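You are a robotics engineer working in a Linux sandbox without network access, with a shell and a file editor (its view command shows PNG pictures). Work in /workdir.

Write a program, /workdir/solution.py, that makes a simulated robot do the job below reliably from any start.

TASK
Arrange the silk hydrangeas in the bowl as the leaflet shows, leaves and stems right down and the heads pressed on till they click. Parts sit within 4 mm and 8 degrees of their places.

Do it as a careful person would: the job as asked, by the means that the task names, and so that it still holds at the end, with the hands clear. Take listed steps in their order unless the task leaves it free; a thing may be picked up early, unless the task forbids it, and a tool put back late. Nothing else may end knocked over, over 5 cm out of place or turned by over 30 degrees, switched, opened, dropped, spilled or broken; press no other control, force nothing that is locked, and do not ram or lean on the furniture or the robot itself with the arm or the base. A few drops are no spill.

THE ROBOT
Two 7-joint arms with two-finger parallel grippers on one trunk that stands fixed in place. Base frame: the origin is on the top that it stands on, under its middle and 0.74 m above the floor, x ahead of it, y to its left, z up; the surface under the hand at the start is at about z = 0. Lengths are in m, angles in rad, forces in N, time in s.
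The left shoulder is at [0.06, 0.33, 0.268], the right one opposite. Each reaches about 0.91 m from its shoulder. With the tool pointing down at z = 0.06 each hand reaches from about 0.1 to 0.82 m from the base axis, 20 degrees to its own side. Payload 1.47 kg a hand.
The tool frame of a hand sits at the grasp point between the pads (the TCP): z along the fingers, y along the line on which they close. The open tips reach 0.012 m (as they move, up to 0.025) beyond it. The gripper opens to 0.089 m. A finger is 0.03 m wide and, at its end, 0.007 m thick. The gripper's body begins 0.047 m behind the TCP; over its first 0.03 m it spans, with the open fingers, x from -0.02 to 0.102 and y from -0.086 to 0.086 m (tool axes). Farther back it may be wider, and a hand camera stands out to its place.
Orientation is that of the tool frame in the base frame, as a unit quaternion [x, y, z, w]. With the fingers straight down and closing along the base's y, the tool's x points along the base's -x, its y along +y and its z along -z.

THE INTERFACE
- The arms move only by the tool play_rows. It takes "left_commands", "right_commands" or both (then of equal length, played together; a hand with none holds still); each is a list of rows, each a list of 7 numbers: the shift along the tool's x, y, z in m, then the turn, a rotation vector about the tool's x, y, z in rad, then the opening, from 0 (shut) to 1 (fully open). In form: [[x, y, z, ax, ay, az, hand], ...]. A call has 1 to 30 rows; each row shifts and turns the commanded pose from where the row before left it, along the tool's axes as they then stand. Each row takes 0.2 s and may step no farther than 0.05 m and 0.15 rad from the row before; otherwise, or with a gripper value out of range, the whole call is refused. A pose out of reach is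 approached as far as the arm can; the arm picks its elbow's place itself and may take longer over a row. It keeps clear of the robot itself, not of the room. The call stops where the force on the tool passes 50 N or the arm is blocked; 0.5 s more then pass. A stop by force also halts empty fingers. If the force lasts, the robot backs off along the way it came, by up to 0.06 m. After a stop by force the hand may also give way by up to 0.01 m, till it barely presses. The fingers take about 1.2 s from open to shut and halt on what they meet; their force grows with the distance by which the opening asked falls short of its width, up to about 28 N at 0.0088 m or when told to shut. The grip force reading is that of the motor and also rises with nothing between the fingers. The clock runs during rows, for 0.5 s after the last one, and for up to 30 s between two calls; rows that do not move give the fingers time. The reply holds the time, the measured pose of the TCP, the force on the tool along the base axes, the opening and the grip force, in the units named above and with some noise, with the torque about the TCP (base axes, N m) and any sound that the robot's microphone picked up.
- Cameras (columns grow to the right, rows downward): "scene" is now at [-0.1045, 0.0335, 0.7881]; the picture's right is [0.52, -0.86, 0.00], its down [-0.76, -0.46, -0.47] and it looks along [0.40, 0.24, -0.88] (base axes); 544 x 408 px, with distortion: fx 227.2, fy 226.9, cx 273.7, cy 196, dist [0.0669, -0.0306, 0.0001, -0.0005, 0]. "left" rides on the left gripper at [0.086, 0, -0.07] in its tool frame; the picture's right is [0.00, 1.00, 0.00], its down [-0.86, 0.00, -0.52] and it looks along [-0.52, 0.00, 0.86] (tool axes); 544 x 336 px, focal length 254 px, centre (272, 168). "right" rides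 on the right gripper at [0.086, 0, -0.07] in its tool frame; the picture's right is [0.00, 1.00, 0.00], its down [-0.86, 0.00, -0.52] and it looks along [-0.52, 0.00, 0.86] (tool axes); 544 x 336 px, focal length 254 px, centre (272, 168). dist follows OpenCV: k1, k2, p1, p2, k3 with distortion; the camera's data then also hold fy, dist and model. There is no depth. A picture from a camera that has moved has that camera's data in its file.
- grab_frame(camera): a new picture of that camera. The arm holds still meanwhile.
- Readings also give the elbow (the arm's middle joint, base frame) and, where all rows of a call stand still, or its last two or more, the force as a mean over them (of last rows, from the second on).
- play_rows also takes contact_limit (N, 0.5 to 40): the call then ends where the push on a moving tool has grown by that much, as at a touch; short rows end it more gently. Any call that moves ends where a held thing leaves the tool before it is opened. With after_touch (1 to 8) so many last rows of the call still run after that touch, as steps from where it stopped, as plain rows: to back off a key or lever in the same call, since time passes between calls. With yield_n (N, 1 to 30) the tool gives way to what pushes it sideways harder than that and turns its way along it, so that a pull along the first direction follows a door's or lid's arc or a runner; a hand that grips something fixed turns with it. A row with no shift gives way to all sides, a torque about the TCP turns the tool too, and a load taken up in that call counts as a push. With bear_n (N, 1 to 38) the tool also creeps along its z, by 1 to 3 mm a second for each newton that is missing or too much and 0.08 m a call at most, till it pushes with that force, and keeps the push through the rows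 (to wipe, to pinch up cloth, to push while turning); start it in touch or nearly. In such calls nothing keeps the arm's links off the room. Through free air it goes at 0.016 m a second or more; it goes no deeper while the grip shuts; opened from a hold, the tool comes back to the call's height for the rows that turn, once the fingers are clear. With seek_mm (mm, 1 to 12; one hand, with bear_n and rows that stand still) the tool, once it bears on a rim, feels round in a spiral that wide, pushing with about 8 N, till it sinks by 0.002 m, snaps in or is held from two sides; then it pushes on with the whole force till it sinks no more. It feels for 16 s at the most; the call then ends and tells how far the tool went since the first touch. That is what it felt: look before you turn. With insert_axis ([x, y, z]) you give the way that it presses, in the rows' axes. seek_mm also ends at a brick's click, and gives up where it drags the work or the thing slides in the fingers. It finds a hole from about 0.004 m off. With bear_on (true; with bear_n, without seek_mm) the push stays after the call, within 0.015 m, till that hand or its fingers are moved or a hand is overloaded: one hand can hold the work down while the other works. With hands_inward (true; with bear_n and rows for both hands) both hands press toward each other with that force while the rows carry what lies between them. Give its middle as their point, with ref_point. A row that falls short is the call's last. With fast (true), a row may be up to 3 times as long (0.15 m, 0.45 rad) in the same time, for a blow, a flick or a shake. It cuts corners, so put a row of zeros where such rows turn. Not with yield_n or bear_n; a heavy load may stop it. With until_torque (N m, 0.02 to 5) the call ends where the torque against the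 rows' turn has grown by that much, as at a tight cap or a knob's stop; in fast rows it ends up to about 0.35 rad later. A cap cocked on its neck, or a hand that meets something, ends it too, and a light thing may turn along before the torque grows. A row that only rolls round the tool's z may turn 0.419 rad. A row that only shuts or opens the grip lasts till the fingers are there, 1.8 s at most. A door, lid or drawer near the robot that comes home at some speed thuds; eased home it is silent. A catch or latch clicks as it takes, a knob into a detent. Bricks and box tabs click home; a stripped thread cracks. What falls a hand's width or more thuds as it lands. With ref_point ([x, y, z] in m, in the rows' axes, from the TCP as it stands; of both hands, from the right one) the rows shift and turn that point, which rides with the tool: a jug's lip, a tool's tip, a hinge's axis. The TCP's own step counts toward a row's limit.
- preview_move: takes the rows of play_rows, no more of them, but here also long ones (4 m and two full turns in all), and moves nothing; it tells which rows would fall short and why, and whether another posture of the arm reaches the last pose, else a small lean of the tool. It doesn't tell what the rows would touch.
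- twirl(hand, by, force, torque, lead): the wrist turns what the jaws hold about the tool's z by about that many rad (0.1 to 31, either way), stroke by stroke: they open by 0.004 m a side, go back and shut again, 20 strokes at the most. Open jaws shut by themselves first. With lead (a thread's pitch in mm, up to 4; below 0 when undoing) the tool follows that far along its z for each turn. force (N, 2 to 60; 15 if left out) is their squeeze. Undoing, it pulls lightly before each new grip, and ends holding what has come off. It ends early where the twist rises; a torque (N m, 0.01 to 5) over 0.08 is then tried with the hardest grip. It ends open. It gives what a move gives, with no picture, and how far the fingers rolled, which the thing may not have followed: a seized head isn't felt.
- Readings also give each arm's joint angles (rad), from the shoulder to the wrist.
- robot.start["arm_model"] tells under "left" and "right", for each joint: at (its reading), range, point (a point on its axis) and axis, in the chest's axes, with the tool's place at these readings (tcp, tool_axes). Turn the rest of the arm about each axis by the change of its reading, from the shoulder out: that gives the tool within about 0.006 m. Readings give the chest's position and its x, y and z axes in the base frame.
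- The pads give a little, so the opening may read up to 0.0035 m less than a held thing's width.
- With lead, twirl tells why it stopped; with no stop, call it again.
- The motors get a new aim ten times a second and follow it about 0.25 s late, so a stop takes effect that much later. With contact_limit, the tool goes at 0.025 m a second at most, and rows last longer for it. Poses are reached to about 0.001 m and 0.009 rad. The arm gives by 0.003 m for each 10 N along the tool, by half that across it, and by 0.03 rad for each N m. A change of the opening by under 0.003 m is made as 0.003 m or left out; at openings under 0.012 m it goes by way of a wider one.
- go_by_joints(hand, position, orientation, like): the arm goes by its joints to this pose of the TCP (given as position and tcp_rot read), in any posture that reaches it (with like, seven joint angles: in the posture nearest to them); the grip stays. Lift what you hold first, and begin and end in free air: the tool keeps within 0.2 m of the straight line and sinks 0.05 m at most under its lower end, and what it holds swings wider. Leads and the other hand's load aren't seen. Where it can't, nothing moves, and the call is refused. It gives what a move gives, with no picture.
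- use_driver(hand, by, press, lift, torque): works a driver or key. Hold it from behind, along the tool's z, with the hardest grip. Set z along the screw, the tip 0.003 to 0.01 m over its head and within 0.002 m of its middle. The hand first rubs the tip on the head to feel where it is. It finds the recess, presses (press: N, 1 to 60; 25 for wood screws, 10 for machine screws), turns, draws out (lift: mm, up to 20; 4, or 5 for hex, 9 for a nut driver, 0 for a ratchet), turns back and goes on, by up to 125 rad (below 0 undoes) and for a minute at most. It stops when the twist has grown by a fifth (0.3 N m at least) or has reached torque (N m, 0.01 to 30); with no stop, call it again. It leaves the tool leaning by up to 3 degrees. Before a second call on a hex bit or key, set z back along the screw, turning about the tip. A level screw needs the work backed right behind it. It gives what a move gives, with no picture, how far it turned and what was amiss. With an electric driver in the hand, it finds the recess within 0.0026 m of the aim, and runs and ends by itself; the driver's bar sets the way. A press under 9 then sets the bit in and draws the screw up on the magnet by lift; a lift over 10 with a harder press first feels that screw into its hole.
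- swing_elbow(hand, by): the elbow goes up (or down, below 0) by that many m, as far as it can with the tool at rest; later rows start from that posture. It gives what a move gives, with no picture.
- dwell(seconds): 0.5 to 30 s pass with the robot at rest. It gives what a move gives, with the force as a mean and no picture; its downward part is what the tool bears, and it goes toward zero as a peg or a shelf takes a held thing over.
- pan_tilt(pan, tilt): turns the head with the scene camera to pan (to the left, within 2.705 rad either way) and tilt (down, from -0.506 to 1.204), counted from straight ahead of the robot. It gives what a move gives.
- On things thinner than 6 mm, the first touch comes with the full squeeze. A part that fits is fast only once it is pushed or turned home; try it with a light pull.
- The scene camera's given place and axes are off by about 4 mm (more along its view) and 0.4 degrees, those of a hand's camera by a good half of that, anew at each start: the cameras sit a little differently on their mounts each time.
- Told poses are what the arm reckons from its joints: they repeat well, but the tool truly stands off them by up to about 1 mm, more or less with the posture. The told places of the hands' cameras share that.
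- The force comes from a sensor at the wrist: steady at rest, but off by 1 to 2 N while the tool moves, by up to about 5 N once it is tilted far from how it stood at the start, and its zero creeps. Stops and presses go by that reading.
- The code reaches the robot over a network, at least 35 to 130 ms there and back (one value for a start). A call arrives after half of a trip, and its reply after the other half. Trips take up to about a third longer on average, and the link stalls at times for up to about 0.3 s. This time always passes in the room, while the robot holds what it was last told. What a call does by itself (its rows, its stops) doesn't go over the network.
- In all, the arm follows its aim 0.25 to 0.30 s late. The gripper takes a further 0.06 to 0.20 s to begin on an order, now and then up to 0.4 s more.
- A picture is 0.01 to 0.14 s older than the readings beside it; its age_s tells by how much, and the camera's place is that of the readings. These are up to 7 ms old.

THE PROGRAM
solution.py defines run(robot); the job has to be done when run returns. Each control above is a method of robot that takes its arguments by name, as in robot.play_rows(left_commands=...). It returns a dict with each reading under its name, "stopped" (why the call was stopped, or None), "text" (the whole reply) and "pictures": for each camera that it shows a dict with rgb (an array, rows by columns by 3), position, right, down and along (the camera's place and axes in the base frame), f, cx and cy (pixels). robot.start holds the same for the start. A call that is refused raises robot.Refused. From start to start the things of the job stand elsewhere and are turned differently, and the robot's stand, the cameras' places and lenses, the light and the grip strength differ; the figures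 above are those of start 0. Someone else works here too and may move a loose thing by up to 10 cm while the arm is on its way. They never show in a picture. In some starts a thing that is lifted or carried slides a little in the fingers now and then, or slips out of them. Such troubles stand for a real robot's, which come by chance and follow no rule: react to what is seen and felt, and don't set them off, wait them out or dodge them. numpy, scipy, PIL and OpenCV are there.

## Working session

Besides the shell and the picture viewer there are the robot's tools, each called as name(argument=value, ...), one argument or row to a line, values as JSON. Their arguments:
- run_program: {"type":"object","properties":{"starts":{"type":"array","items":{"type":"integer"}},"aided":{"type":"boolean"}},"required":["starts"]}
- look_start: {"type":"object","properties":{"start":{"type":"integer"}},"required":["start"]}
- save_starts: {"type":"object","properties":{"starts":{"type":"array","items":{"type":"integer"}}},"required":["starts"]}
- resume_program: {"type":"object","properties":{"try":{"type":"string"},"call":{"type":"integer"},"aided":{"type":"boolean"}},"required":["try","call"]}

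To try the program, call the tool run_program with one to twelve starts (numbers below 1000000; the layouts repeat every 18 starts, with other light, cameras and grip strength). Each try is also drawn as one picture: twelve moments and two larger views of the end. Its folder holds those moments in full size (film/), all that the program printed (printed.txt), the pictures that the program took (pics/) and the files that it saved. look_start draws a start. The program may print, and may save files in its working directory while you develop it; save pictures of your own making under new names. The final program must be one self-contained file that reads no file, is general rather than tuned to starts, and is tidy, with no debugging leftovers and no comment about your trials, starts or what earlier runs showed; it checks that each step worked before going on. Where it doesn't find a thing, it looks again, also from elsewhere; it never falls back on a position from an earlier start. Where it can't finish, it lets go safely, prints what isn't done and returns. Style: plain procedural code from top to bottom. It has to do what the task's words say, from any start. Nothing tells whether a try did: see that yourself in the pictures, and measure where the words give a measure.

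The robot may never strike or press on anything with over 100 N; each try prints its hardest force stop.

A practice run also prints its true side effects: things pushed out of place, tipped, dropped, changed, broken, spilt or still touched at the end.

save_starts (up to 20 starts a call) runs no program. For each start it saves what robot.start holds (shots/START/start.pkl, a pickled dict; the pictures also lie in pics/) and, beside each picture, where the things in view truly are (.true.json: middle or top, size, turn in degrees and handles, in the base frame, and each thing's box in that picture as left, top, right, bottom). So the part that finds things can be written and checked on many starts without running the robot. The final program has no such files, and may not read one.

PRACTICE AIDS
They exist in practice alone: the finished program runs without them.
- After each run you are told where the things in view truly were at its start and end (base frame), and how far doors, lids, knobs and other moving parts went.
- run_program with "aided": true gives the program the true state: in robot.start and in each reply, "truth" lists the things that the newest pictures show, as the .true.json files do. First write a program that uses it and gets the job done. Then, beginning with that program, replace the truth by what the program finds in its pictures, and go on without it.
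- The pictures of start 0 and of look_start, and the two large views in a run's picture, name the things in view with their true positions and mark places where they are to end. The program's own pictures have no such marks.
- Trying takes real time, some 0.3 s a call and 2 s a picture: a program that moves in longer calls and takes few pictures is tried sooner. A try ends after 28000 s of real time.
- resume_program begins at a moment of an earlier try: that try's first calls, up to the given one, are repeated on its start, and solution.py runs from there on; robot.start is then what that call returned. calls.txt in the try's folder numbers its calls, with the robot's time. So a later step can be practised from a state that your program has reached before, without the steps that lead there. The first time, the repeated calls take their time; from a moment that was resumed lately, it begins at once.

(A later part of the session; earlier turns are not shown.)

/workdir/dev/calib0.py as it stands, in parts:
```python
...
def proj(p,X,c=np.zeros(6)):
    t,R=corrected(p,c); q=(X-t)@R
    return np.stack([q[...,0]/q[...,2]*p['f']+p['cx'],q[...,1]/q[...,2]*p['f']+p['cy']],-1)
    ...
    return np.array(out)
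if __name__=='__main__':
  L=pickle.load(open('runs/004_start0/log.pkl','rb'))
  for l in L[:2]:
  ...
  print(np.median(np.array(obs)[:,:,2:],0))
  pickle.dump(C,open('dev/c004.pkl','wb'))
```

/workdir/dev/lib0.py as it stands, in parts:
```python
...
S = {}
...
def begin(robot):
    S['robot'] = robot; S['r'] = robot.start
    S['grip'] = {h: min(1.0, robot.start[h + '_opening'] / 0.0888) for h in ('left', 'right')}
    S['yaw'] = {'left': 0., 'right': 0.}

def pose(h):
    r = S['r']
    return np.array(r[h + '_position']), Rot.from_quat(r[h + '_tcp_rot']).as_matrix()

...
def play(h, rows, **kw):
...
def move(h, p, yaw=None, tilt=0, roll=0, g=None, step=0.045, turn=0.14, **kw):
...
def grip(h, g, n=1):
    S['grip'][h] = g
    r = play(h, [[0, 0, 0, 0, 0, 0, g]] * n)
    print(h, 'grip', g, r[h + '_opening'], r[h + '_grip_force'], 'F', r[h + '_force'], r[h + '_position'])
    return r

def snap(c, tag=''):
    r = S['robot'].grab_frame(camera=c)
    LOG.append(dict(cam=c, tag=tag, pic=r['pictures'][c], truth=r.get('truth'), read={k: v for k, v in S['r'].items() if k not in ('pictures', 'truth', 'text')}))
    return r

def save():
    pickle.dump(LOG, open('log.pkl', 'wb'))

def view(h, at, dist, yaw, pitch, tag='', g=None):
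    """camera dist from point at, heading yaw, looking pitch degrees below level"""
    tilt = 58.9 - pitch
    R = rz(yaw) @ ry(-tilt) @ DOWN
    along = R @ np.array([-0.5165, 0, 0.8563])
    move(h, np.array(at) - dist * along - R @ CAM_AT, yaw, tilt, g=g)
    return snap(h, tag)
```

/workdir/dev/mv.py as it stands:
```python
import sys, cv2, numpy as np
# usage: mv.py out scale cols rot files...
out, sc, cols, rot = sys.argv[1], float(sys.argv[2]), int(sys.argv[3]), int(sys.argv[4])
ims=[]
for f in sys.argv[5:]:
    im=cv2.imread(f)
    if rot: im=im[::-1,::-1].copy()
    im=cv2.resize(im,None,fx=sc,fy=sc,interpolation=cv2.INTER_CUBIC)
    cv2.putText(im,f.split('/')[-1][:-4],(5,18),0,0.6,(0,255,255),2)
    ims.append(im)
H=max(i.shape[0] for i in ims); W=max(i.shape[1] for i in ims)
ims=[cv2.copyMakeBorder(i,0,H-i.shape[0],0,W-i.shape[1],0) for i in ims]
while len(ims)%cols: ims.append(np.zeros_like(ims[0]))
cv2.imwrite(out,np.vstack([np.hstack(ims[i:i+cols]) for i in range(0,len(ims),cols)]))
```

```bash
cd /workdir; cat > dev/ortho.py <<'E'
import sys; sys.path.insert(0,'dev')
from calib0 import *
def ortho(p,c,o,u,v,ur,vr,res=0.0002,grid=0.01):
    """image of plane o+a*u+b*v"""
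    a=np.arange(ur[0],ur[1],res); b=np.arange(vr[1],vr[0],-res)
    G=np.array(o)+a[None,:,None]*np.array(u)+b[:,None,None]*np.array(v)
    uv=proj(p,G,c).astype(np.float32)
    im=cv2.remap(p['rgb'],uv[...,0],uv[...,1],cv2.INTER_CUBIC)[...,::-1].copy()
    im=np.clip((im/255.)**0.7*255,0,255).astype(np.uint8)
    for t in np.arange(np.ceil(ur[0]/grid)*grid,ur[1],grid):
        x=int(round((t-ur[0])/res)); im[::4,min(x,im.shape[1]-1)]=(0,0,255); cv2.putText(im,'%d'%round(t*1000),(x+2,12),0,0.4,(0,255,255))
    for t in np.arange(np.ceil(vr[0]/grid)*grid,vr[1],grid):
        y=int(round((vr[1]-t)/res)); im[min(y,im.shape[0]-1),::4]=(0,0,255); cv2.putText(im,'%d'%round(t*1000),(2,y-2),0,0.4,(0,255,255))
    return im
def stack(ims,cols):
    H=max(i.shape[0] for i in ims); W=max(i.shape[1] for i in ims)
    ims=[cv2.copyMakeBorder(i,0,H-i.shape[0]+3,0,W-i.shape[1]+3,0) for i in ims]
    while len(ims)%cols: ims.append(np.zeros_like(ims[0]))
    return np.vstack([np.hstack(ims[i:i+cols]) for i in range(0,len(ims),cols)])
if __name__=='__main__':
    L=pickle.load(open('runs/004_start0/log.pkl','rb')); C=pickle.load(open('dev/c004.pkl','rb'))
    V=[l for l in L if l['tag']=='leaf']; c=C['right']
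    ims=[ortho(V[4]['pic'],c,(0,-0.096,0),(1,0,0),(0,0,1),(0.315,0.44),(0.005,0.075)),
         ortho(V[3]['pic'],c,(0,-0.096,0),(1,0,0),(0,0,1),(0.315,0.44),(0.005,0.075)),
         ortho(V[1]['pic'],c,(0,0,0.058),(1,0,0),(0,1,0),(0.315,0.44),(-0.067,0.003)),
         ortho(V[2]['pic'],c,(0.421,0,0),(0,1,0),(0,0,1),(-0.11,0.015),(0.005,0.075)),
         ortho(V[1]['pic'],c,(0,0,0.032),(1,0,0),(0,1,0),(0.285,0.41),(-0.125,-0.055)),
         ortho(V[3]['pic'],c,(0,0,0.032),(1,0,0),(0,1,0),(0.285,0.41),(-0.125,-0.055)),]
    V=[l for l in L if l['tag']=='stem']; c=C['left']
    ims+=[ortho(V[0]['pic'],c,(0,0.098,0),(1,0,0),(0,0,1),(0.3,0.425),(0.025,0.125),res=0.00025)]
    V=[l for l in L if l['tag']=='head']; c=C['left']
    ims+=[ortho(V[2]['pic'],c,(0,0.583,0),(1,0,0),(0,0,1),(0.34,0.465),(0.01,0.085))]
    cv2.imwrite('dev/v.png',stack(ims,2))
E
python3 dev/ortho.py; python3 - <<'E'
import pickle,numpy as np
from scipy.spatial.transform import Rotation as Rot
np.set_printoptions(precision=5,suppress=True)
A=[];B=[]
for s in range(18):
    d=pickle.load(open(f'/workdir/shots/{s}/start.pkl','rb'))
    for h in('left','right'):
        p=d['pictures'][h]; R=Rot.from_quat(d[h+'_tcp_rot']).as_matrix()
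        A.append(R.T@(p['position']-d[h+'_position'])); B.append(np.r_[R.T@p['along'],p['f']])
A=np.array(A);B=np.array(B);print(A.mean(0),A.std(0),B.mean(0),B.std(0)); print(A[::2][:6],B[::2][:6])
E
```

```text
[ 0.08575  0.00017 -0.07001] [0.00041 0.0006  0.00037] [ -0.51677   0.00027   0.85613 253.9    ] [0.00071 0.00089 0.00042 0.     ]
[[ 0.0856  -0.0006  -0.07   ]
 [ 0.0861   0.00073 -0.0698 ]
 [ 0.0853   0.0009  -0.0697 ]
 [ 0.0856   0.00114 -0.0698 ]
 [ 0.0848   0.00033 -0.0694 ]
 [ 0.0851   0.0011  -0.0695 ]] [[ -0.5165   -0.0016    0.8564  253.9    ]
 [ -0.5174    0.00108   0.8558  253.9    ]
 [ -0.5175    0.0015    0.8557  253.9    ]
 [ -0.5171   -0.00131   0.856   253.9    ]
 [ -0.5174    0.00113   0.8557  253.9    ]
 [ -0.5162   -0.00025   0.8564  253.9    ]]
```

View /workdir/dev/v.png

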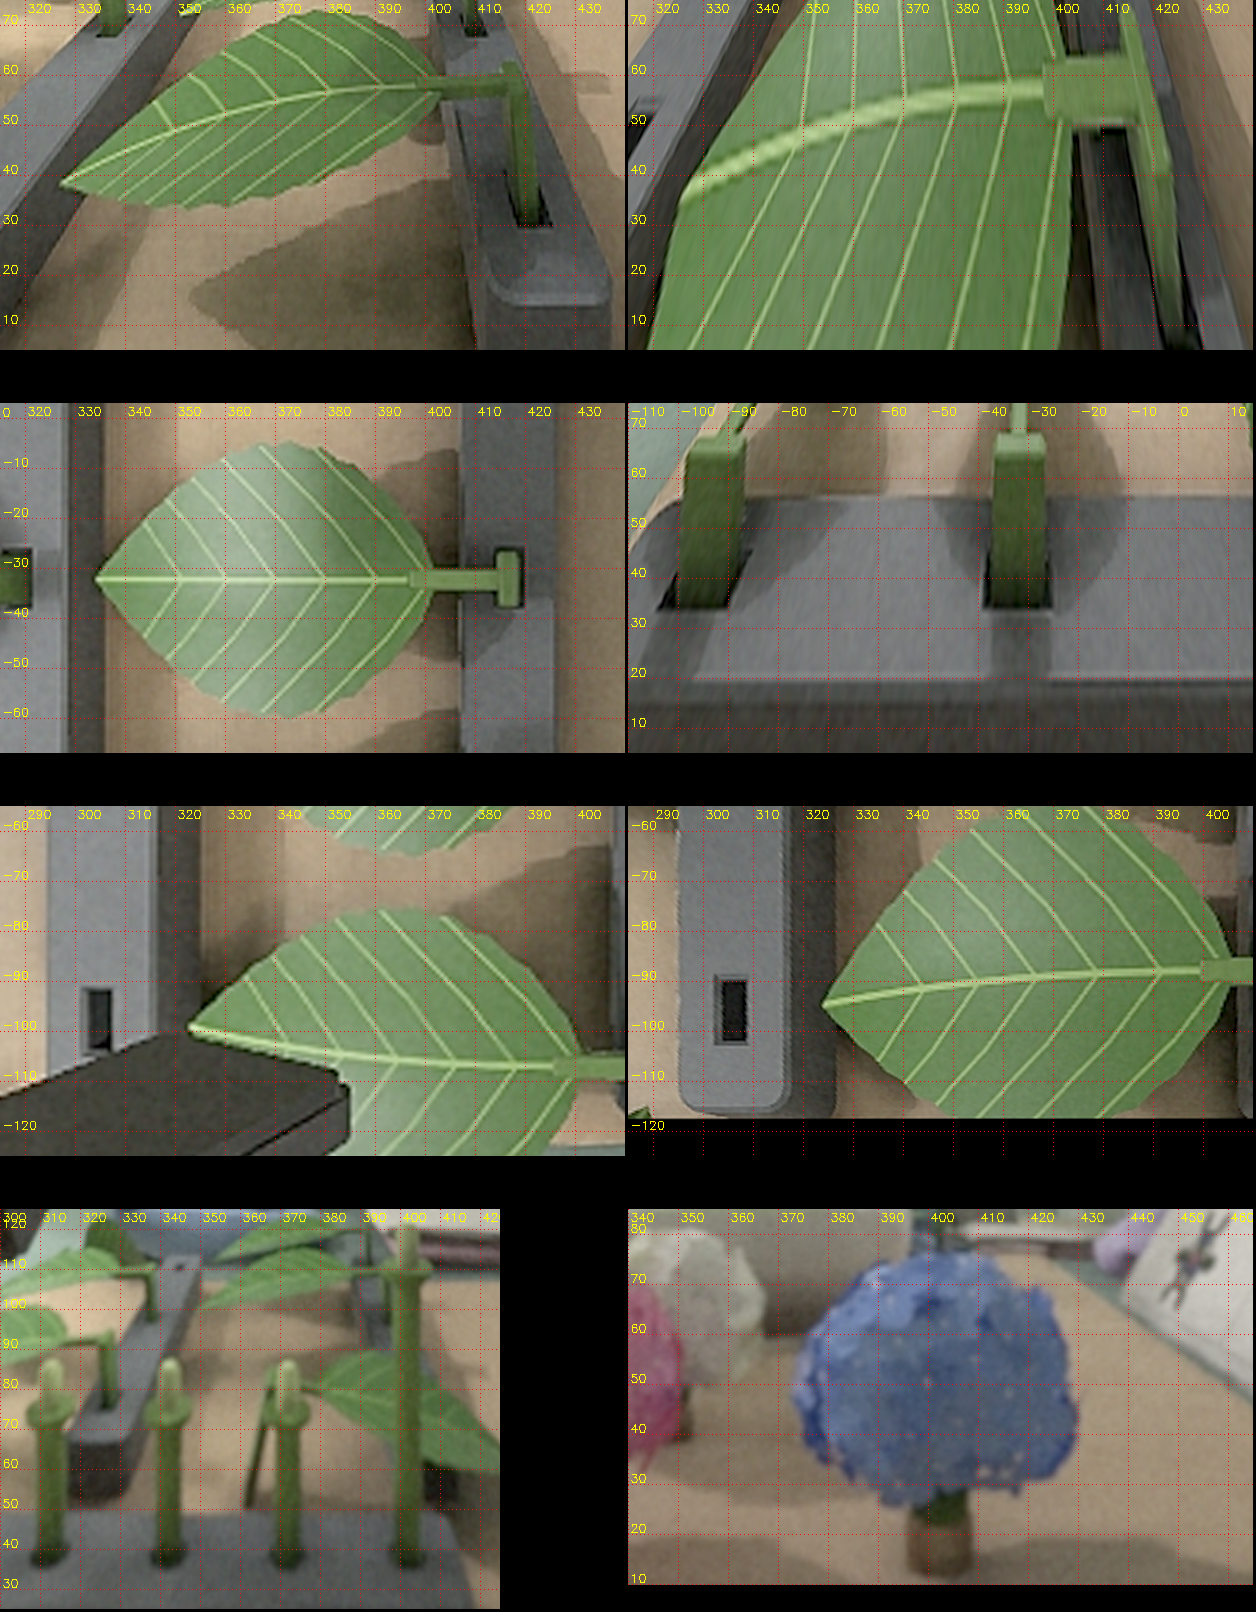

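```bash
cd /workdir; cat > dev/kin0.py <<'E'
import pickle, numpy as np
from scipy.spatial.transform import Rotation as Rot
from scipy.optimize import least_squares
np.set_printoptions(precision=2, suppress=True, linewidth=160)
d=pickle.load(open('shots/0/start.pkl','rb'))
DOWN = np.array([[-1., 0, 0], [0, 1, 0], [0, 0, -1]])
def rz(a): return Rot.from_euler('z', a, degrees=True).as_matrix()
def fk(h,q):
    m=d['arm_model'][h]; R=np.eye(3); t=np.zeros(3); pts=[]
    Rs=Rot.from_rotvec(np.array(m['axis'])*(np.array(q)-m['at'])[:,None]).as_matrix()
    for p,Rj in zip(np.array(m['point']),Rs):
        pts.append(R@p+t); t=t+R@(p-Rj@p); R=R@Rj
    c=np.array([0,0,0.268])
    return R@m['tcp']+t+c, R@np.array(m['tool_axes']).T, np.array(pts)+c
def ik(h,p,R,q0):
    m=d['arm_model'][h]; lo,hi=np.array(m['range']).T
    def f(q):
        a,B,_=fk(h,q)
        return np.r_[(a-p)*100,Rot.from_matrix(B@R.T).as_rotvec()*20,0.1*q[2],0.1*q[4]]
    s=least_squares(f,np.clip(q0,lo+.06,hi-.06),bounds=(lo+0.05,hi-0.05))
    return s.x,np.linalg.norm(s.fun[:6])
if __name__=='__main__':
  for h in('left','right'):
    for k in range(6):
        th=-30-60*k
        p=np.r_[np.array([0.297,0.287])+0.072*np.array([np.cos(np.radians(th)),np.sin(np.radians(th))]),0.12]
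        best=[]
        for j7 in(-2,0,2):
          for j3 in (0.1,-1,1):
            q,e=ik(h,p,rz(th)@DOWN,np.array([0,-.5,j3,2.5,0,1,j7]) if h=='left' else np.array([1.2,.8,j3,1,0,1,j7])); best.append((e+0.01*abs(q[2]),e,tuple(q)))
        _,e,q=min(best); print(h,th,p,round(e,3),np.array(q),fk(h,q)[2][3])
  for z in (0.12,0.15,0.2,0.25):
    for r in (0.17,0.18,0.2,0.22,0.24):
        q,e=ik('left',np.array([0.06+r,0.33,z]),rz(-180)@DOWN,np.array([0,-.5,0.0,2.5,0,1,0])); print(z,r,round(e,3),q)
E
python3 dev/kin0.py
```

```text
left -30 [0.36 0.25 0.12] 0.0 [ 0.26 -0.38 -0.    2.75  0.    0.77  2.88] [0.   0.35 0.56]
left -90 [0.3  0.21 0.12] 0.0 [ 0.45 -0.58 -0.    2.9   0.    0.83  2.02] [-0.05  0.38  0.54]
left -150 [0.23 0.25 0.12] 0.0 [ 0.42 -1.01 -0.    3.1   0.    1.06  0.95] [-0.14  0.42  0.47]
left -210 [0.23 0.32 0.12] 0.005 [-0.42 -1.26  0.57  3.11  0.57  1.29 -0.92] [-0.17  0.2   0.4 ]
left -270 [0.3  0.36 0.12] 0.0 [-0.12 -0.71 -0.    2.97  0.    0.88 -1.69] [-0.09  0.31  0.52]
left -330 [0.36 0.32 0.12] 0.0 [ 0.02 -0.42 -0.    2.79  0.    0.78 -2.59] [-0.01  0.33  0.56]
right -30 [0.36 0.25 0.12] 0.0 [ 1.1   0.74  0.    1.29  0.    1.11 -1.52] [ 0.17 -0.12  0.45]
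right -90 [0.3  0.21 0.12] 0.0 [ 1.16  0.52  0.    1.65  0.    0.97 -0.41] [ 0.14 -0.15  0.5 ]
right -150 [0.23 0.25 0.12] 0.0 [1.28 0.56 0.   1.58 0.   1.   0.76] [ 0.12 -0.14  0.49]
right -210 [0.23 0.32 0.12] 0.0 [1.31 0.84 0.   1.12 0.   1.18 1.83] [ 0.13 -0.09  0.42]
right -270 [0.3  0.36 0.12] 0.686 [ 1.24  1.25 -0.    0.4   0.    1.47  2.81] [ 0.16 -0.05  0.31]
right -330 [0.36 0.32 0.12] 0.059 [ 1.14  1.24 -0.    0.4   0.    1.5  -2.52] [ 0.18 -0.06  0.31]
0.12 0.17 0.005 [-0.54 -1.35  0.66  3.11  0.66  1.38 -0.52]
0.12 0.18 0.006 [-0.35 -1.16  0.44  3.11  0.43  1.19 -0.33]
0.12 0.2 0.0 [ 0.   -0.95 -0.    3.08  0.    1.02  0.  ]
0.12 0.22 0.0 [ 0.   -0.82 -0.    3.02  0.    0.94  0.  ]
0.12 0.24 0.0 [ 0.   -0.7  -0.    2.96  0.    0.88  0.  ]
0.15 0.17 0.0 [ 0.   -1.21 -0.    3.07  0.    1.28  0.  ]
0.15 0.18 0.0 [ 0.   -1.14 -0.    3.05  0.    1.23  0.  ]
0.15 0.2 0.0 [ 0.   -1.01 -0.    3.01  0.    1.14  0.  ]
0.15 0.22 0.0 [ 0.   -0.88 -0.    2.96  0.    1.07  0.  ]
0.15 0.24 0.0 [ 0.   -0.77 -0.    2.91  0.    1.01  0.  ]
0.2 0.17 0.0 [ 0.   -1.21 -0.    2.93  0.    1.43  0.  ]
0.2 0.18 0.0 [ 0.   -1.16 -0.    2.91  0.    1.38  0.  ]
0.2 0.2 0.0 [ 0.   -1.04 -0.    2.88  0.    1.31  0.  ]
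0.2 0.22 0.0 [ 0.   -0.94 -0.    2.84  0.    1.24  0.  ]
0.2 0.24 0.0 [ 0.   -0.84 -0.    2.79  0.    1.19  0.  ]
0.25 0.17 0.0 [ 0.   -1.18 -0.    2.78  0.    1.54  0.  ]
0.25 0.18 0.0 [ 0.   -1.13 -0.    2.76  0.    1.51  0.  ]
0.25 0.2 0.0 [ 0.   -1.04 -0.    2.73  0.    1.45  0.  ]
0.25 0.22 0.0 [ 0.   -0.95 -0.    2.7   0.    1.39  0.  ]
0.25 0.24 0.0 [ 0.   -0.86 -0.    2.66  0.    1.34  0.  ]
```

```bash
cd /workdir; cat > dev/e3.py <<'E'
def fine(h, p, yaw=None, **kw):
    move(h, p, yaw, **kw)
    r = play(h, [[0, 0, 0, 0, 0, 0, S['grip'][h]]])
    p1, R = pose(h)
    print('      settled', np.round((p1 - p) * 1000, 1))

def down(h, d, lim, step=0.0015):
    n = int(np.ceil(d / step))
    r = play(h, [[0, 0, d / n, 0, 0, 0, S['grip'][h]]] * n, contact_limit=lim)
    print('   down', r[h + '_position'], 'F', r[h + '_force'], 'T', r[h + '_wrist_torque'], 'op', r[h + '_opening'], r['t'])
    return r

def bear(h, n, rows=6, **kw):
    r = play(h, [[0, 0, 0, 0, 0, 0, S['grip'][h]]] * rows, bear_n=n, **kw)
    print('   bear', n, r[h + '_position'], 'F', r[h + '_force'], 'T', r[h + '_wrist_torque'], 'op', r[h + '_opening'], r['t'])
    return r

def run(robot):
    begin(robot)
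    B = np.array((0.297, 0.287, 0.074))
    move('right', (0.3, -0.35, 0.3), 0)
    h = 'left'
    move(h, (0.45, 0.36, 0.2), -90)
    for g in (1, 0.6, 0.3, 0.12, 0.0):
        fine(h, (0.45, 0.40, 0.048), -90, g=g)
        grip(h, g, 3)
        snap(h, 'fingers')
        down(h, 0.03, 2, 0.001)
    move(h, (0.45, 0.36, 0.2), -90, g=0.3)
    for k, (x, y, th) in enumerate([(0.4185, 0.032, -90), (0.4185, -0.032, -210)]):
        move(h, (x, y, 0.2), -180, g=0.3)
        fine(h, (x + 0.002, y, 0.11))
        snap(h, 'pre')
        fine(h, (x + 0.002, y, 0.071))
        grip(h, 0, 1); grip(h, 0, 3)
        snap(h, 'held')
        move(h, (x + 0.002, y, 0.11), step=0.01)
        move(h, (x + 0.002, y, 0.18))
        snap(h, 'lifted')
        d = np.array([np.cos(np.radians(th)), np.sin(np.radians(th)), 0])
        p = B + (0.0717 - 0.0) * d
        move(h, (p[0], p[1], 0.18), th)
        fine(h, (p[0], p[1], 0.135))
        snap(h, 'over')
        if k == 0:
            move('right', (0.45, -0.0, 0.3), -180)
            view('right', (0.297, 0.19, 0.1), 0.2, -200, 25, 'side')
        down(h, 0.04, 3)
        snap(h, 'in')
        if k == 0: snap('right', 'side')
        bear(h, 6)
        grip(h, 0.3, 3)
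        p1, R = pose(h)
        move(h, p1 + [0, 0, 0.06])
        snap(h, 'done')
        if k == 0:
            snap('right', 'side')
            move('right', (0.45, -0.0, 0.3), -180)
            move('right', (0.3, -0.35, 0.3), -180)
        move(h, (p[0], p[1], 0.2))
    for k, (x, top, p) in enumerate([(0.402, 0.122, B), (0.372, 0.086, B + [0.06, 0, 0])]):
        move(h, (x, 0.098, 0.22), -180, g=0.3)
        fine(h, (x, 0.098, top + 0.04))
        snap(h, 'pre')
        fine(h, (x, 0.098, top - 0.004))
        grip(h, 0, 1); grip(h, 0, 3)
        move(h, (x, 0.098, top + 0.03), step=0.01)
        move(h, (x, 0.098, 0.22))
        snap(h, 'lifted')
        move(h, (p[0], p[1], 0.22), -180)
        fine(h, (p[0], p[1], top - 0.004 - 0.017 + 0.079))
        snap(h, 'over')
        down(h, 0.044, 3)
        bear(h, 8)
        grip(h, 0.3, 3)
        p1, R = pose(h)
        move(h, p1 + [0, 0, 0.06])
        snap(h, 'done')
        move(h, (p[0], p[1], 0.22))
    move(h, (0.402, 0.583, 0.22), -180, g=0.8)
    fine(h, (0.402, 0.583, 0.12))
    snap(h, 'pre')
    fine(h, (0.402, 0.583, 0.058))
    grip(h, 0, 1); grip(h, 0, 3)
    move(h, (0.402, 0.583, 0.09), step=0.01)
    move(h, (0.402, 0.583, 0.22))
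    snap(h, 'lifted')
    move(h, (0.357, 0.287, 0.22))
    fine(h, (0.357, 0.287, 0.165))
    snap(h, 'over')
    move('right', (0.45, -0.0, 0.3), -180)
    view('right', (0.357, 0.287, 0.12), 0.22, -260, 15, 'side')
    down(h, 0.04, 3)
    snap('right', 'side')
    bear(h, 8); bear(h, 15); bear(h, 25)
    snap('right', 'side')
    grip(h, 0.8, 3)
    p1, R = pose(h)
    move(h, p1 + [0, 0, 0.08])
    snap('right', 'side')
    print([t for t in S['r']['truth'] if t['centre'][1] > 0.13])
    save()
E
cat dev/lib0.py dev/e3.py > solution.py
```

```text
(no output)
```

run_program(
  starts=[1],
  aided=true,
)

```text
start 1: the program ran to its end; ended at 199 s after 150 calls; force stops 0; side effects: none; picture: runs/005_start1/film.png
truly, at the start (base frame, m): hydrangea leaf middle [0.373, 0.032, 0.038], turned 180.0 degrees; hydrangea leaf middle [0.373, -0.032, 0.038], turned 180.0 degrees; hydrangea leaf middle [0.373, -0.096, 0.038], turned 180.0 degrees; hydrangea leaf middle [0.261, 0.032, 0.038], turned 180.0 degrees; hydrangea leaf middle [0.261, -0.032, 0.038], turned 180.0 degrees; hydrangea leaf middle [0.261, -0.096, 0.038], turned 180.0 degrees; long stem middle [0.402, 0.098, 0.07], turned -90.0 degrees; short stem middle [0.222, 0.098, 0.052], turned -90.0 degrees; short stem middle [0.252, 0.098, 0.052], turned -90.0 degrees; short stem middle [0.282, 0.098, 0.052], turned -90.0 degrees; short stem middle [0.312, 0.098, 0.052], turned -90.0 degrees; short stem middle [0.342, 0.098, 0.052], turned -90.0 degrees; short stem middle [0.372, 0.098, 0.052], turned -90.0 degrees; pink hydrangea head middle [0.322, 0.583, 0.049], turned -90.0 degrees; blue hydrangea head middle [0.402, 0.583, 0.049], turned -90.0 degrees; white hydrangea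 head middle [0.322, 0.663, 0.049], turned -90.0 degrees
truly, at the end (base frame, m): hydrangea leaf middle [0.298, 0.17, 0.08], turned -90.0 degrees; hydrangea leaf middle [0.195, 0.346, 0.075], turned 150.0 degrees; hydrangea leaf middle [0.373, -0.096, 0.038], turned -180.0 degrees; hydrangea leaf middle [0.261, 0.032, 0.038], turned -180.0 degrees; hydrangea leaf middle [0.261, -0.032, 0.038], turned -180.0 degrees; hydrangea leaf middle [0.261, -0.096, 0.038], turned -180.0 degrees; long stem middle [0.297, 0.288, 0.099], turned -90.0 degrees; short stem middle [0.222, 0.098, 0.052], turned -90.0 degrees; short stem middle [0.252, 0.098, 0.052], turned -90.0 degrees; short stem middle [0.282, 0.098, 0.052], turned -90.0 degrees; short stem middle [0.312, 0.098, 0.052], turned -90.0 degrees; short stem middle [0.342, 0.098, 0.052], turned -90.0 degrees; short stem middle [0.358, 0.288, 0.081], turned -90.0 degrees; pink hydrangea head middle [0.322, 0.583, 0.049], turned -90.0 degrees; white hydrangea head middle [0.242, 0.663, 0.049], turned -90.0 degrees; blue hydrangea head middle [0.359, 0.288, 0.129], turned -78.0 degrees
.4  0.7]
left to [0.357 0.287 0.165] -180 err mm [-0.4  1.1  0.2] deg [ 0.1 -0.1  0.1] F [-0.1, -0.3, 0.0] op 0.0512 t 177.6 J [ 1.2 -0.9 -0.9  2.7 -0.7  1.2  0.8]
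      settled [-0.3  1.1  0.6]
right to [ 0.45 -0.    0.3 ] -180 err mm [-0.7  0.9 -0.4] deg [0.  0.  0.1] F [0.2, 0.0, 0.2] op 0.0888 t 180.9 J [ 0.3  0.1  0.4  1.7 -0.1  1.3  0.7]
right to [0.3747 0.1866 0.1861] -260 err mm [ 0.7 -1.   0.4] deg [-0.1 -0.1  0. ] F [0.2, -0.1, 0.4] op 0.0888 t 184.8 J [0.4 0.3 0.6 2.  0.9 0.5 1.5]
   TEXT ["stopped in row 21 (left hand): the force on the tool changed by as much as was asked; the commanded pose now lies on the row's line, as far along as the tool got"]
   stopped stopped in row 21 (left hand): the force on the tool changed by as much as was asked; the commanded pose now lies on the row's line, as far along as the tool got
   down [0.3575, 0.2884, 0.1375] F [-0.2, -0.1, 0.6] T [0.08, -0.04, 0.0] op 0.0512 189.6
   bear 8 [0.3581, 0.2882, 0.1371] F [-0.6, 0.1, 8.2] T [0.06, 0.01, 0.01] op 0.0512 191.5
   bear 15 [0.3595, 0.2879, 0.1366] F [-1.8, 0.5, 14.5] T [0.05, 0.05, 0.0] op 0.0512 193.4
   TEXT ['heard: snap']
   bear 25 [0.361, 0.2882, 0.1352] F [-1.5, 2.0, 23.8] T [0.19, 0.1, -0.01] op 0.0508 195.2
left grip 0.8 0.0716 0.0 F [-0.1, -0.3, -0.1] [0.3607, 0.2883, 0.1361]
left to [0.3607 0.2883 0.2161] -180 err mm [ -3.2   0.1 -12.1] deg [-0.5  0.1 -0.3] F [0.2, -0.2, -0.4] op 0.0716 t 198.8 J [ 1.2 -0.9 -0.8  2.6 -0.6  1.3  0.7]
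[{'name': 'hydrangea leaf', 'centre': [0.298, 0.17, 0.08], 'size': [0.094, 0.054, 0.045], 'yaw': -90.0, 'tilt': 6, 'foot_top_z': [0.053, 0.107]}, {'name': 'hydrangea leaf', 'centre': [0.195, 0.346, 0.075], 'size': [0.094, 0.054, 0.045], 'yaw': 150.0, 'tilt': 4, 'foot_top_z': [0.049, 0.101]}, {'name': 'long stem', 'centre': [0.297, 0.288, 0.099], 'size': [0.012, 0.011, 0.105], 'yaw': -90.0, 'tilt': 0, 'foot_top_z': [0.046, 0.151]}, {'name': 'short stem', 'centre': [0.358, 0.288, 0.081], 'size': [0.012, 0.011, 0.069], 'yaw': -90.0, 'tilt': 2, 'foot_top_z': [0.046, 0.115]}, {'name': 'blue hydrangea head', 'centre': [0.359, 0.288, 0.129], 'size': [0.052, 0.052, 0.051], 'yaw': -78.0, 'tilt': 2, 'foot_top_z': [0.103, 0.156]}, {'name': 'blue hydrangea head', 'centre': [0.242, 0.503, 0.049], 'size': [0.052, 0.052, 0.051], 'yaw': -90.0, 'tilt': 0, 'foot_top_z': [0.024, 0.075]}, {'name': 'white hydrangea head', 'centre': [0.322, 0.503, 0.049], 'size': [0.052, 0.052, 0.051], 'yaw': -90.0, 'tilt': 0, 'foot_top_z': [0.024, 0.075]}]
```

```bash
cd /workdir; cut -c1-330 runs/005*/printed.txt | sed 's/  */ /g; s/deg \[[^]]*\]//'; ls runs/005*/pics/*.png | xargs -n1 basename | tr '\n' ' '
```

```text
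right to [ 0.3 -0.35 0.3 ] 0 err mm [1.8 0.7 0.6]  F [0.0, 0.0, -0.1] op 0.0888 t 3.4 J [ 0.5 -0.9 -0.4 2.5 -0.3 1.5 -2.8]
left to [0.45 0.36 0.2 ] -90 err mm [-0.1 0.1 -0.5]  F [0.4, 0.2, 0.1] op 0.0888 t 6.4 J [-0.5 -0.3 0.4 2.4 0.1 1. 1.4]
left to [0.45 0.4 0.048] -90 err mm [-0.6 0.2 0.7]  F [-0.1, -0.5, 0.1] op 0.0888 t 7.8 J [-0.6 0.1 0.4 2.5 -0.1 0.5 1.5]
 settled [-0.6 0.1 0.3]
left grip 1 0.0888 0.0 F [0.0, -0.2, 0.1] [0.4495, 0.4001, 0.0484]
 TEXT ["stopped in row 24 (left hand): the force on the tool changed by as much as was asked; the commanded pose now lies on the row's line, as far along as the tool got"]
 stopped stopped in row 24 (left hand): the force on the tool changed by as much as was asked; the commanded pose now lies on the row's line, as far along as the tool got
 down [0.45, 0.4004, 0.0259] F [0.1, 0.1, 0.2] T [0.0, 0.01, 0.0] op 0.0888 15.4
left to [0.45 0.4 0.048] -90 err mm [ 0. 0.4 -0.5]  F [-0.1, 0.1, 0.1] op 0.0528 t 16.7 J [-0.6 0.1 0.4 2.5 -0.1 0.5 1.5]
 settled [ 0. 0.4 -0.5]
left grip 0.6 0.0528 0.1 F [0.2, 0.0, -0.1] [0.45, 0.4004, 0.0475]
 TEXT ["stopped in row 14 (left hand): the force on the tool changed by as much as was asked; the commanded pose now lies on the row's line, as far along as the tool got"]
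 stopped stopped in row 14 (left hand): the force on the tool changed by as much as was asked; the commanded pose now lies on the row's line, as far along as the tool got
 down [0.4498, 0.4, 0.0359] F [0.0, 0.3, 0.4] T [-0.04, 0.02, 0.0] op 0.0528 22.3
left to [0.45 0.4 0.048] -90 err mm [-0.4 0.3 0.3]  F [0.0, 0.1, -0.1] op 0.0268 t 23.6 J [-0.6 0.1 0.4 2.5 -0.1 0.5 1.5]
 settled [-0.4 0.2 0.2]
left grip 0.3 0.0268 0.1 F [0.2, 0.2, -0.2] [0.4496, 0.4002, 0.0482]
 TEXT ["stopped in row 12 (left hand): the force on the tool changed by as much as was asked; the commanded pose now lies on the row's line, as far along as the tool got"]
 stopped stopped in row 12 (left hand): the force on the tool changed by as much as was asked; the commanded pose now lies on the row's line, as far along as the tool got
 down [0.4505, 0.4001, 0.0389] F [-0.1, -0.1, 0.2] T [0.03, -0.03, 0.0] op 0.0268 28.6
left to [0.45 0.4 0.048] -90 err mm [-0.5 0. 0. ]  F [-0.4, 0.1, -0.2] op 0.0108 t 30.0 J [-0.6 0.1 0.4 2.5 -0.1 0.5 1.5]
 settled [-0.5 0. -0.1]
left grip 0.12 0.0108 0.0 F [-0.3, 0.4, -0.2] [0.4495, 0.4, 0.048]
 TEXT ["stopped in row 11 (left hand): the force on the tool changed by as much as was asked; the commanded pose now lies on the row's line, as far along as the tool got"]
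 stopped stopped in row 11 (left hand): the force on the tool changed by as much as was asked; the commanded pose now lies on the row's line, as far along as the tool got
 down [0.45, 0.4003, 0.0388] F [-0.5, 0.0, 0.6] T [0.0, -0.04, 0.0] op 0.0108 35.0
left to [0.45 0.4 0.048] -90 err mm [-0.5 -0.6 0.1]  F [-0.3, -0.3, -0.3] op 0.0 t 36.4 J [-0.6 0.1 0.4 2.5 -0.1 0.5 1.5]
 settled [-0.5 -0.6 0. ]
left grip 0.0 0.0 22.9 F [-0.2, -0.2, -0.1] [0.4495, 0.3994, 0.0481]
 TEXT ["stopped in row 12 (left hand): the force on the tool changed by as much as was asked; the commanded pose now lies on the row's line, as far along as the tool got"]
 stopped stopped in row 12 (left hand): the force on the tool changed by as much as was asked; the commanded pose now lies on the row's line, as far along as the tool got
 down [0.4495, 0.4, 0.038] F [0.2, -0.2, 0.2] T [0.03, 0.0, 0.0] op 0.0 41.5
left to [0.45 0.36 0.2 ] -90 err mm [ 0.9 -1.4 0. ]  F [0.2, -0.2, 0.1] op 0.0268 t 42.9 J [-0.5 -0.3 0.4 2.4 0.1 1. 1.4]
left to [0.4185 0.032 0.2 ] -180 err mm [ 0.2 0.7 -0.3]  F [-0.3, 0.3, 0.1] op 0.0268 t 45.9 J [-0. 0. 0.7 2.1 -0. 1. 0.7]
left to [0.4205 0.032 0.11 ] -180 err mm [-0.3 -0.7 0.2]  F [0.0, 0.1, -0.2] op 0.0268 t 47.1 J [ 0. 0.2 0.7 2.2 -0.2 0.8 0.8]
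 settled [-0.3 -0.3 -0.1]
left to [0.4205 0.032 0.071 ] -180 err mm [0.3 0. 0.4]  F [0.2, 0.0, 0.1] op 0.0268 t 48.8 J [ 0. 0.3 0.7 2.2 -0.3 0.7 0.9]
 settled [-0.1 0.1 0.5]
left grip 0 0.0112 27.2 F [0.2, 0.0, -0.2] [0.4205, 0.032, 0.0715]
left grip 0 0.0108 27.1 F [0.3, 0.1, -0.1] [0.4205, 0.0321, 0.0715]
left to [0.4205 0.032 0.11 ] -180 err mm [0.2 0.1 0.3]  F [-0.2, 0.0, 0.1] op 0.0108 t 53.8 J [-0. 0.2 0.7 2.2 -0.2 0.8 0.8]
left to [0.4205 0.032 0.18 ] -180 err mm [-0.7 0.3 -0.8]  F [0.5, 0.4, 0.2] op 0.0108 t 54.8 J [-0.1 0.1 0.8 2.1 -0. 1. 0.7]
left to [0.297 0.2153 0.18 ] -90 err mm [1. 0.1 0.4]  F [0.1, 0.0, -0.7] op 0.0108 t 57.9 J [-0.2 -0.8 0.6 2.8 0.4 1.2 1.6]
left to [0.297 0.2153 0.135 ] -90 err mm [-0.2 0. 0.3]  F [0.1, -0.1, 0.2] op 0.0108 t 58.9 J [-0.2 -0.8 0.6 2.9 0.5 1. 1.6]
 settled [0. 0. 0.7]
right to [ 0.45 -0. 0.3 ] -180 err mm [-0.1 -1.2 0.6]  F [0.3, -0.1, 0.2] op 0.0888 t 65.8 J [ 0.3 0.1 0.4 1.7 -0.1 1.3 0.7]
right to [0.3636 0.1658 0.1744] -200 err mm [-0.1 1.7 0.2]  F [0.1, 0.2, 0.0] op 0.0888 t 68.0 J [0.5 0.7 0.5 1.4 0.3 1.3 1.2]
 TEXT ["stopped in row 9 (left hand): the force on the tool changed by as much as was asked; the commanded pose now lies on the row's line, as far along as the tool got"]
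 stopped stopped in row 9 (left hand): the force on the tool changed by as much as was asked; the commanded pose now lies on the row's line, as far along as the tool got
 down [0.2973, 0.2148, 0.1247] F [0.0, -0.1, -0.2] T [0.02, 0.0, 0.0] op 0.0108 70.5
 bear 6 [0.2974, 0.2153, 0.1159] F [-1.7, 1.1, 4.9] T [0.01, 0.09, 0.02] op 0.0108 72.5
left grip 0.3 0.0268 0.0 F [0.1, -0.2, 0.1] [0.2973, 0.2154, 0.1158]
left to [0.2973 0.2154 0.1758] -90 err mm [ 0. 0.1 -2.2]  F [0.2, -0.1, -0.1] op 0.0268 t 75.8 J [-0.2 -0.8 0.6 2.8 0.5 1.1 1.6]
right to [ 0.45 -0. 0.3 ] -180 err mm [-0.1 0.7 0.1]  F [0.1, 0.2, 0.1] op 0.0888 t 78.8 J [ 0.3 0.1 0.4 1.7 -0.1 1.3 0.7]
right to [ 0.3 -0.35 0.3 ] -180 err mm [-1.2 0.5 -1. ]  F [0.2, 0.2, 0.6] op 0.0888 t 81.3 J [ 0.1 -0.9 -0.1 2.5 -0.1 1.5 0. ]
left to [0.297 0.2153 0.2 ] -90 err mm [ 0.1 0.4 -0.3]  F [-0.1, -0.2, -0.1] op 0.0268 t 82.1 J [-0.2 -0.9 0.5 2.7 0.4 1.2 1.6]
left to [ 0.4185 -0.032 0.2 ] -180 err mm [-0.6 -1.3 -1.3]  F [0.0, -0.1, 0.1] op 0.0268 t 85.1 J [ 0. 0.2 0.8 1.9 -0.2 1.1 0.9]
left to [ 0.4205 -0.032 0.11 ] -180 err mm [0. 0. 1.2]  F [-0.3, 0.0, -0.4] op 0.0268 t 86.1 J [ 0.1 0.4 0.8 2. -0.4 0.9 1. ]
 settled [-0.1 0.8 0.5]
left to [ 0.4205 -0.032 0.071 ] -180 err mm [-0.2 -0.3 0.1]  F [-0.4, -0.1, 0.1] op 0.0268 t 87.8 J [ 0.1 0.5 0.7 2.1 -0.4 0.8 1.1]
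 settled [0. 0.2 0. ]
left grip 0 0.0112 27.2 F [0.0, -0.2, -0.1] [0.4205, -0.0318, 0.071]
left grip 0 0.0112 28.0 F [-0.2, 0.0, -0.2] [0.4205, -0.0318, 0.071]
left to [ 0.4205 -0.032 0.11 ] -180 err mm [-0.5 -0.5 0.6]  F [0.2, -0.2, -0.1] op 0.0112 t 92.8 J [ 0.1 0.4 0.8 2. -0.4 0.9 1. ]
left to [ 0.4205 -0.032 0.18 ] -180 err mm [ 0.2 0.5 -0.6]  F [0.1, -0.5, -0.3] op 0.0112 t 93.8 J [ 0. 0.3 0.8 2. -0.2 1. 0.9]
left to [0.2349 0.3228 0.18 ] -210 err mm [0.4 0.2 1.3]  F [0.0, -0.2, 0.1] op 0.0112 t 97.1 J [-0.1 -1.2 0.1 3. 0.1 1.4 -0.6]
left to [0.2349 0.3228 0.135 ] -210 err mm [-0.7 -0.1 -1.1]  F [0.1, -0.1, -0.1] op 0.0112 t 98.3 J [-0. -1.2 0.1 3.1 0.1 1.2 -0.6]
 settled [-0.5 -0.1 -0.7]
 TEXT ["stopped in row 15 (left hand): the force on the tool changed by as much as was asked; the commanded pose now lies on the row's line, as far along as the tool got"]
 stopped stopped in row 15 (left hand): the force on the tool changed by as much as was asked; the commanded pose now lies on the row's line, as far along as the tool got
 down [0.2347, 0.3224, 0.1147] F [1.5, -0.2, -0.8] T [0.09, -0.11, 0.0] op 0.0108 104.5
 bear 6 [0.2352, 0.3222, 0.1092] F [2.4, 1.0, 2.6] T [0.08, -0.04, -0.02] op 0.0108 106.4
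left grip 0.3 0.0268 0.0 F [0.0, -0.4, 0.0] [0.2342, 0.3218, 0.108]
left to [0.2342 0.3218 0.168 ] -210 err mm [-0.5 0.1 0.1]  F [-0.1, -0.2, 0.0] op 0.0268 t 109.0 J [ 0.9 -1.5 -0.7 2.9 -0.7 1.7 0.3]
left to [0.2349 0.3228 0.2 ] -210 err mm [ 0.1 0.4 -0.3]  F [-0.2, -0.1, -0.1] op 0.0268 t 109.9 J [ 1. -1.5 -0.6 2.9 -0.6 1.7 0.3]
left to [0.402 0.098 0.22 ] -180 err mm [ 2.2 0.9 -0.6]  F [-0.1, 0.3, 0.3] op 0.0268 t 112.0 J [ 1.7 -0.3 -1. 2.2 -0.3 1.1 0.8]
left to [0.402 0.098 0.162] -180 err mm [ 0.6 0.7 -0.4]  F [0.1, -0.1, 0.4] op 0.0268 t 113.0 J [ 1.7 -0.2 -1.1 2.4 -0.2 0.9 0.8]
 settled [ 0.7 0.7 -0.2]
left to [0.402 0.098 0.118] -180 err mm [0. 0.3 0. ]  F [-0.1, -0.5, -0.5] op 0.0268 t 114.7 J [ 1.7 -0. -1.1 2.4 -0.1 0.8 0.6]
 settled [-0.2 -0.1 0.1]
left grip 0 0.0115 28.1 F [0.1, -0.2, 0.0] [0.4018, 0.0979, 0.1181]
left grip 0 0.0115 27.9 F [-0.1, -0.1, -0.2] [0.4018, 0.0979, 0.1181]
left to [0.402 0.098 0.152] -180 err mm [ 0.6 -0.6 0.3]  F [0.0, -0.1, -0.7] op 0.0115 t 119.6 J [ 1.7 -0.2 -1.1 2.4 -0.2 0.9 0.8]
left to [0.402 0.098 0.22 ] -180 err mm [-0.5 0.6 -0.1]  F [0.1, 0.0, -0.2] op 0.0115 t 120.6 J [ 1.7 -0.3 -1. 2.2 -0.3 1.1 0.8]
left to [0.297 0.287 0.22 ] -180 err mm [-0.6 -0.9 -0.8]  F [0.2, 0.1, 0.1] op 0.0115 t 122.3 J [ 1.1 -1.1 -0.7 2.7 -0.6 1.5 0.8]
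left to [0.297 0.287 0.18 ] -180 err mm [ 0.3 -0.3 0.4]  F [-0.2, -0.2, 0.1] op 0.0115 t 123.1 J [ 1.1 -1.1 -0.8 2.8 -0.7 1.4 0.8]
 settled [ 0.3 -0.3 0.5]
 TEXT ["stopped in row 25 (left hand): the force on the tool changed by as much as was asked; the commanded pose now lies on the row's line, as far along as the tool got"]
 stopped stopped in row 25 (left hand): the force on the tool changed by as much as was asked; the commanded pose now lies on the row's line, as far along as the tool got
 down [0.2972, 0.2871, 0.1468] F [-0.1, -0.3, 0.5] T [0.07, 0.0, 0.0] op 0.0115 129.5
 bear 8 [0.2986, 0.2869, 0.1468] F [-0.2, -0.7, 6.5] T [-0.02, -0.02, 0.0] op 0.0115 131.3
left grip 0.3 0.026 0.0 F [-0.1, -0.3, 0.0] [0.2985, 0.2868, 0.1468]
left to [0.2985 0.2868 0.2068] -180 err mm [-1.5 0.2 -3.5]  F [0.0, -0.3, -0.1] op 0.026 t 134.4 J [ 1.1 -1.1 -0.7 2.7 -0.6 1.5 0.8]
left to [0.297 0.287 0.22 ] -180 err mm [ 0.6 -0.5 0.4]  F [-0.1, -0.4, 0.1] op 0.026 t 135.3 J [ 1.1 -1.1 -0.7 2.7 -0.6 1.5 0.8]
left to [0.372 0.098 0.22 ] -180 err mm [ 0.4 0.2 -0.7]  F [-0.3, -0.4, -0.3] op 0.026 t 136.9 J [ 1.6 -0.4 -0.9 2.3 -0.4 1.1 0.9]
left to [0.372 0.098 0.126] -180 err mm [ 0. -0.5 -0.2]  F [-0.1, -0.4, -0.1] op 0.026 t 138.1 J [ 1.7 -0.2 -1. 2.5 -0.3 0.8 0.8]
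 settled [-0.5 -0.2 -0.5]
left to [0.372 0.098 0.082] -180 err mm [ 0.7 -0.2 1.2]  F [-0.2, -0.6, -0.8] op 0.026 t 139.8 J [ 1.8 -0. -1.1 2.5 -0. 0.6 0.7]
 settled [ 0.3 -0.2 0.8]
left grip 0 0.0115 28.2 F [-0.1, -0.5, -0.3] [0.3723, 0.0978, 0.0828]
left grip 0 0.0115 27.7 F [-0.2, -0.5, -0.5] [0.3723, 0.0978, 0.0828]
left to [0.372 0.098 0.116] -180 err mm [0.3 0.1 0.2]  F [0.1, -0.2, -0.3] op 0.0115 t 144.7 J [ 1.7 -0.2 -1.1 2.5 -0.3 0.8 0.8]
left to [0.372 0.098 0.22 ] -180 err mm [-0.9 -0.1 -0.2]  F [0.2, -0.2, 0.2] op 0.0115 t 145.9 J [ 1.6 -0.4 -0.9 2.3 -0.4 1.1 0.9]
left to [0.357 0.287 0.22 ] -180 err mm [ 1.4 -1.8 0.7]  F [0.1, 0.0, 0.1] op 0.0115 t 148.4 J [ 1.2 -0.9 -0.8 2.5 -0.6 1.4 0.8]
left to [0.357 0.287 0.144] -180 err mm [-0.1 0.9 0.1]  F [0.1, -0.3, 0.0] op 0.0115 t 149.4 J [ 1.2 -0.9 -1. 2.7 -0.8 1.2 0.8]
 settled [ 0. 0.7 -0.6]
 TEXT ["stopped in row 24 (left hand): the force on the tool changed by as much as was asked; the commanded pose now lies on the row's line, as far along as the tool got"]
 stopped stopped in row 24 (left hand): the force on the tool changed by as much as was asked; the commanded pose now lies on the row's line, as far along as the tool got
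 down [0.3573, 0.2875, 0.1112] F [-0.5, -0.5, 0.3] T [0.03, -0.05, 0.0] op 0.0115 156.4
 bear 8 [0.3579, 0.2878, 0.1112] F [-2.3, -1.5, 6.7] T [-0.07, 0.0, 0.0] op 0.0115 158.2
left grip 0.3 0.026 0.0 F [-0.5, -0.3, 0.0] [0.3577, 0.2877, 0.1113]
left to [0.3577 0.2877 0.1713] -180 err mm [ 0. 0.6 -3.1]  F [0.0, -0.3, -0.3] op 0.0264 t 161.3 J [ 1.2 -0.9 -0.9 2.7 -0.7 1.2 0.8]
left to [0.357 0.287 0.22 ] -180 err mm [ 0. -0.7 -0.2]  F [-0.2, -0.1, -0.2] op 0.0264 t 162.4 J [ 1.2 -0.9 -0.8 2.6 -0.6 1.4 0.7]
left to [0.402 0.583 0.22 ] -180 err mm [-2.2 1.3 1.2]  F [-0.2, -0.3, -0.3] op 0.0712 t 164.6 J [ 1. -1. -1.2 2.1 -0.9 1.5 0.1]
left to [0.402 0.583 0.12 ] -180 err mm [ 0.3 -0.7 -0.3]  F [-0.9, -0.4, -0.1] op 0.0712 t 165.8 J [ 1.1 -1.1 -1.5 2.3 -1.1 1.4 0.2]
 settled [ 0.2 -0.7 0.2]
left to [0.402 0.583 0.058] -180 err mm [ 0.5 0.1 -1.1]  F [0.0, -0.2, -0.2] op 0.0712 t 167.7 J [ 1.1 -1.1 -1.6 2.3 -1.3 1.3 0.2]
 settled [ 0.5 -0.1 -0.1]
left grip 0 0.052 27.8 F [-0.2, -0.3, -0.2] [0.4025, 0.583, 0.0578]
left grip 0 0.052 27.2 F [-0.2, -0.1, 0.0] [0.4025, 0.583, 0.0578]
left to [0.402 0.583 0.09 ] -180 err mm [-0.6 0.7 0.6]  F [-0.2, -0.4, -0.2] op 0.052 t 173.1 J [ 1.1 -1.1 -1.5 2.3 -1.2 1.3 0.2]
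left to [0.402 0.583 0.22 ] -180 err mm [ 1.4 -1.3 -0.1]  F [0.0, -0.8, -0.5] op 0.052 t 174.4 J [ 1. -1. -1.2 2.1 -0.9 1.5 0.1]
left to [0.357 0.287 0.22 ] -180 err mm [-0.4 -0.6 -1.4]  F [-0.3, -0.4, -0.3] op 0.0512 t 176.6 J [ 1.2 -0.9 -0.8 2.6 -0.6 1.4 0.7]
left to [0.357 0.287 0.165] -180 err mm [-0.4 1.1 0.2]  F [-0.1, -0.3, 0.0] op 0.0512 t 177.6 J [ 1.2 -0.9 -0.9 2.7 -0.7 1.2 0.8]
 settled [-0.3 1.1 0.6]
right to [ 0.45 -0. 0.3 ] -180 err mm [-0.7 0.9 -0.4]  F [0.2, 0.0, 0.2] op 0.0888 t 180.9 J [ 0.3 0.1 0.4 1.7 -0.1 1.3 0.7]
right to [0.3747 0.1866 0.1861] -260 err mm [ 0.7 -1. 0.4]  F [0.2, -0.1, 0.4] op 0.0888 t 184.8 J [0.4 0.3 0.6 2. 0.9 0.5 1.5]
 TEXT ["stopped in row 21 (left hand): the force on the tool changed by as much as was asked; the commanded pose now lies on the row's line, as far along as the tool got"]
 stopped stopped in row 21 (left hand): the force on the tool changed by as much as was asked; the commanded pose now lies on the row's line, as far along as the tool got
 down [0.3575, 0.2884, 0.1375] F [-0.2, -0.1, 0.6] T [0.08, -0.04, 0.0] op 0.0512 189.6
 bear 8 [0.3581, 0.2882, 0.1371] F [-0.6, 0.1, 8.2] T [0.06, 0.01, 0.01] op 0.0512 191.5
 bear 15 [0.3595, 0.2879, 0.1366] F [-1.8, 0.5, 14.5] T [0.05, 0.05, 0.0] op 0.0512 193.4
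 TEXT ['heard: snap']
 bear 25 [0.361, 0.2882, 0.1352] F [-1.5, 2.0, 23.8] T [0.19, 0.1, -0.01] op 0.0508 195.2
left grip 0.8 0.0716 0.0 F [-0.1, -0.3, -0.1] [0.3607, 0.2883, 0.1361]
left to [0.3607 0.2883 0.2161] -180 err mm [ -3.2 0.1 -12.1]  F [0.2, -0.2, -0.4] op 0.0716 t 198.8 J [ 1.2 -0.9 -0.8 2.6 -0.6 1.3 0.7]
[{'name': 'hydrangea leaf', 'centre': [0.298, 0.17, 0.08], 'size': [0.094, 0.054, 0.045], 'yaw': -90.0, 'tilt': 6, 'foot_top_z': [0.053, 0.107]}, {'name': 'hydrangea leaf', 'centre': [0.195, 0.346, 0.075], 'size': [0.094, 0.054, 0.045], 'yaw': 150.0, 'tilt': 4, 'foot_top_z': [0.049, 0.101]}, {'name': 'long stem', 'centre': [0.29
000_left.png 000_right.png 000_scene.png 007_left.png 013_left.png 019_left.png 025_left.png 031_left.png 039_left.png 045_left.png 048_left.png 053_left.png 057_right.png 059_left.png 060_right.png 065_left.png 066_right.png 075_left.png 081_left.png 084_left.png 089_left.png 092_left.png 096_left.png 102_left.png 110_left.png 114_left.png 120_left.png 126_left.png 134_left.png 138_left.png 144_left.png 150_left.png 157_left.png 162_left.png 165_right.png 168_right.png 172_right.png 175_right.png 
```

```bash
cd /workdir; P=runs/005_start1/pics; python3 dev/mv.py dev/v.png 0.9 4 1 $P/025_left.png $P/039_left.png $P/045_left.png $P/048_left.png $P/053_left.png $P/057_right.png $P/066_right.png $P/092_left.png $P/102_left.png $P/110_left.png $P/114_left.png $P/138_left.png $P/150_left.png $P/162_left.png $P/165_right.png $P/175_right.png
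```

```text
(no output)
```

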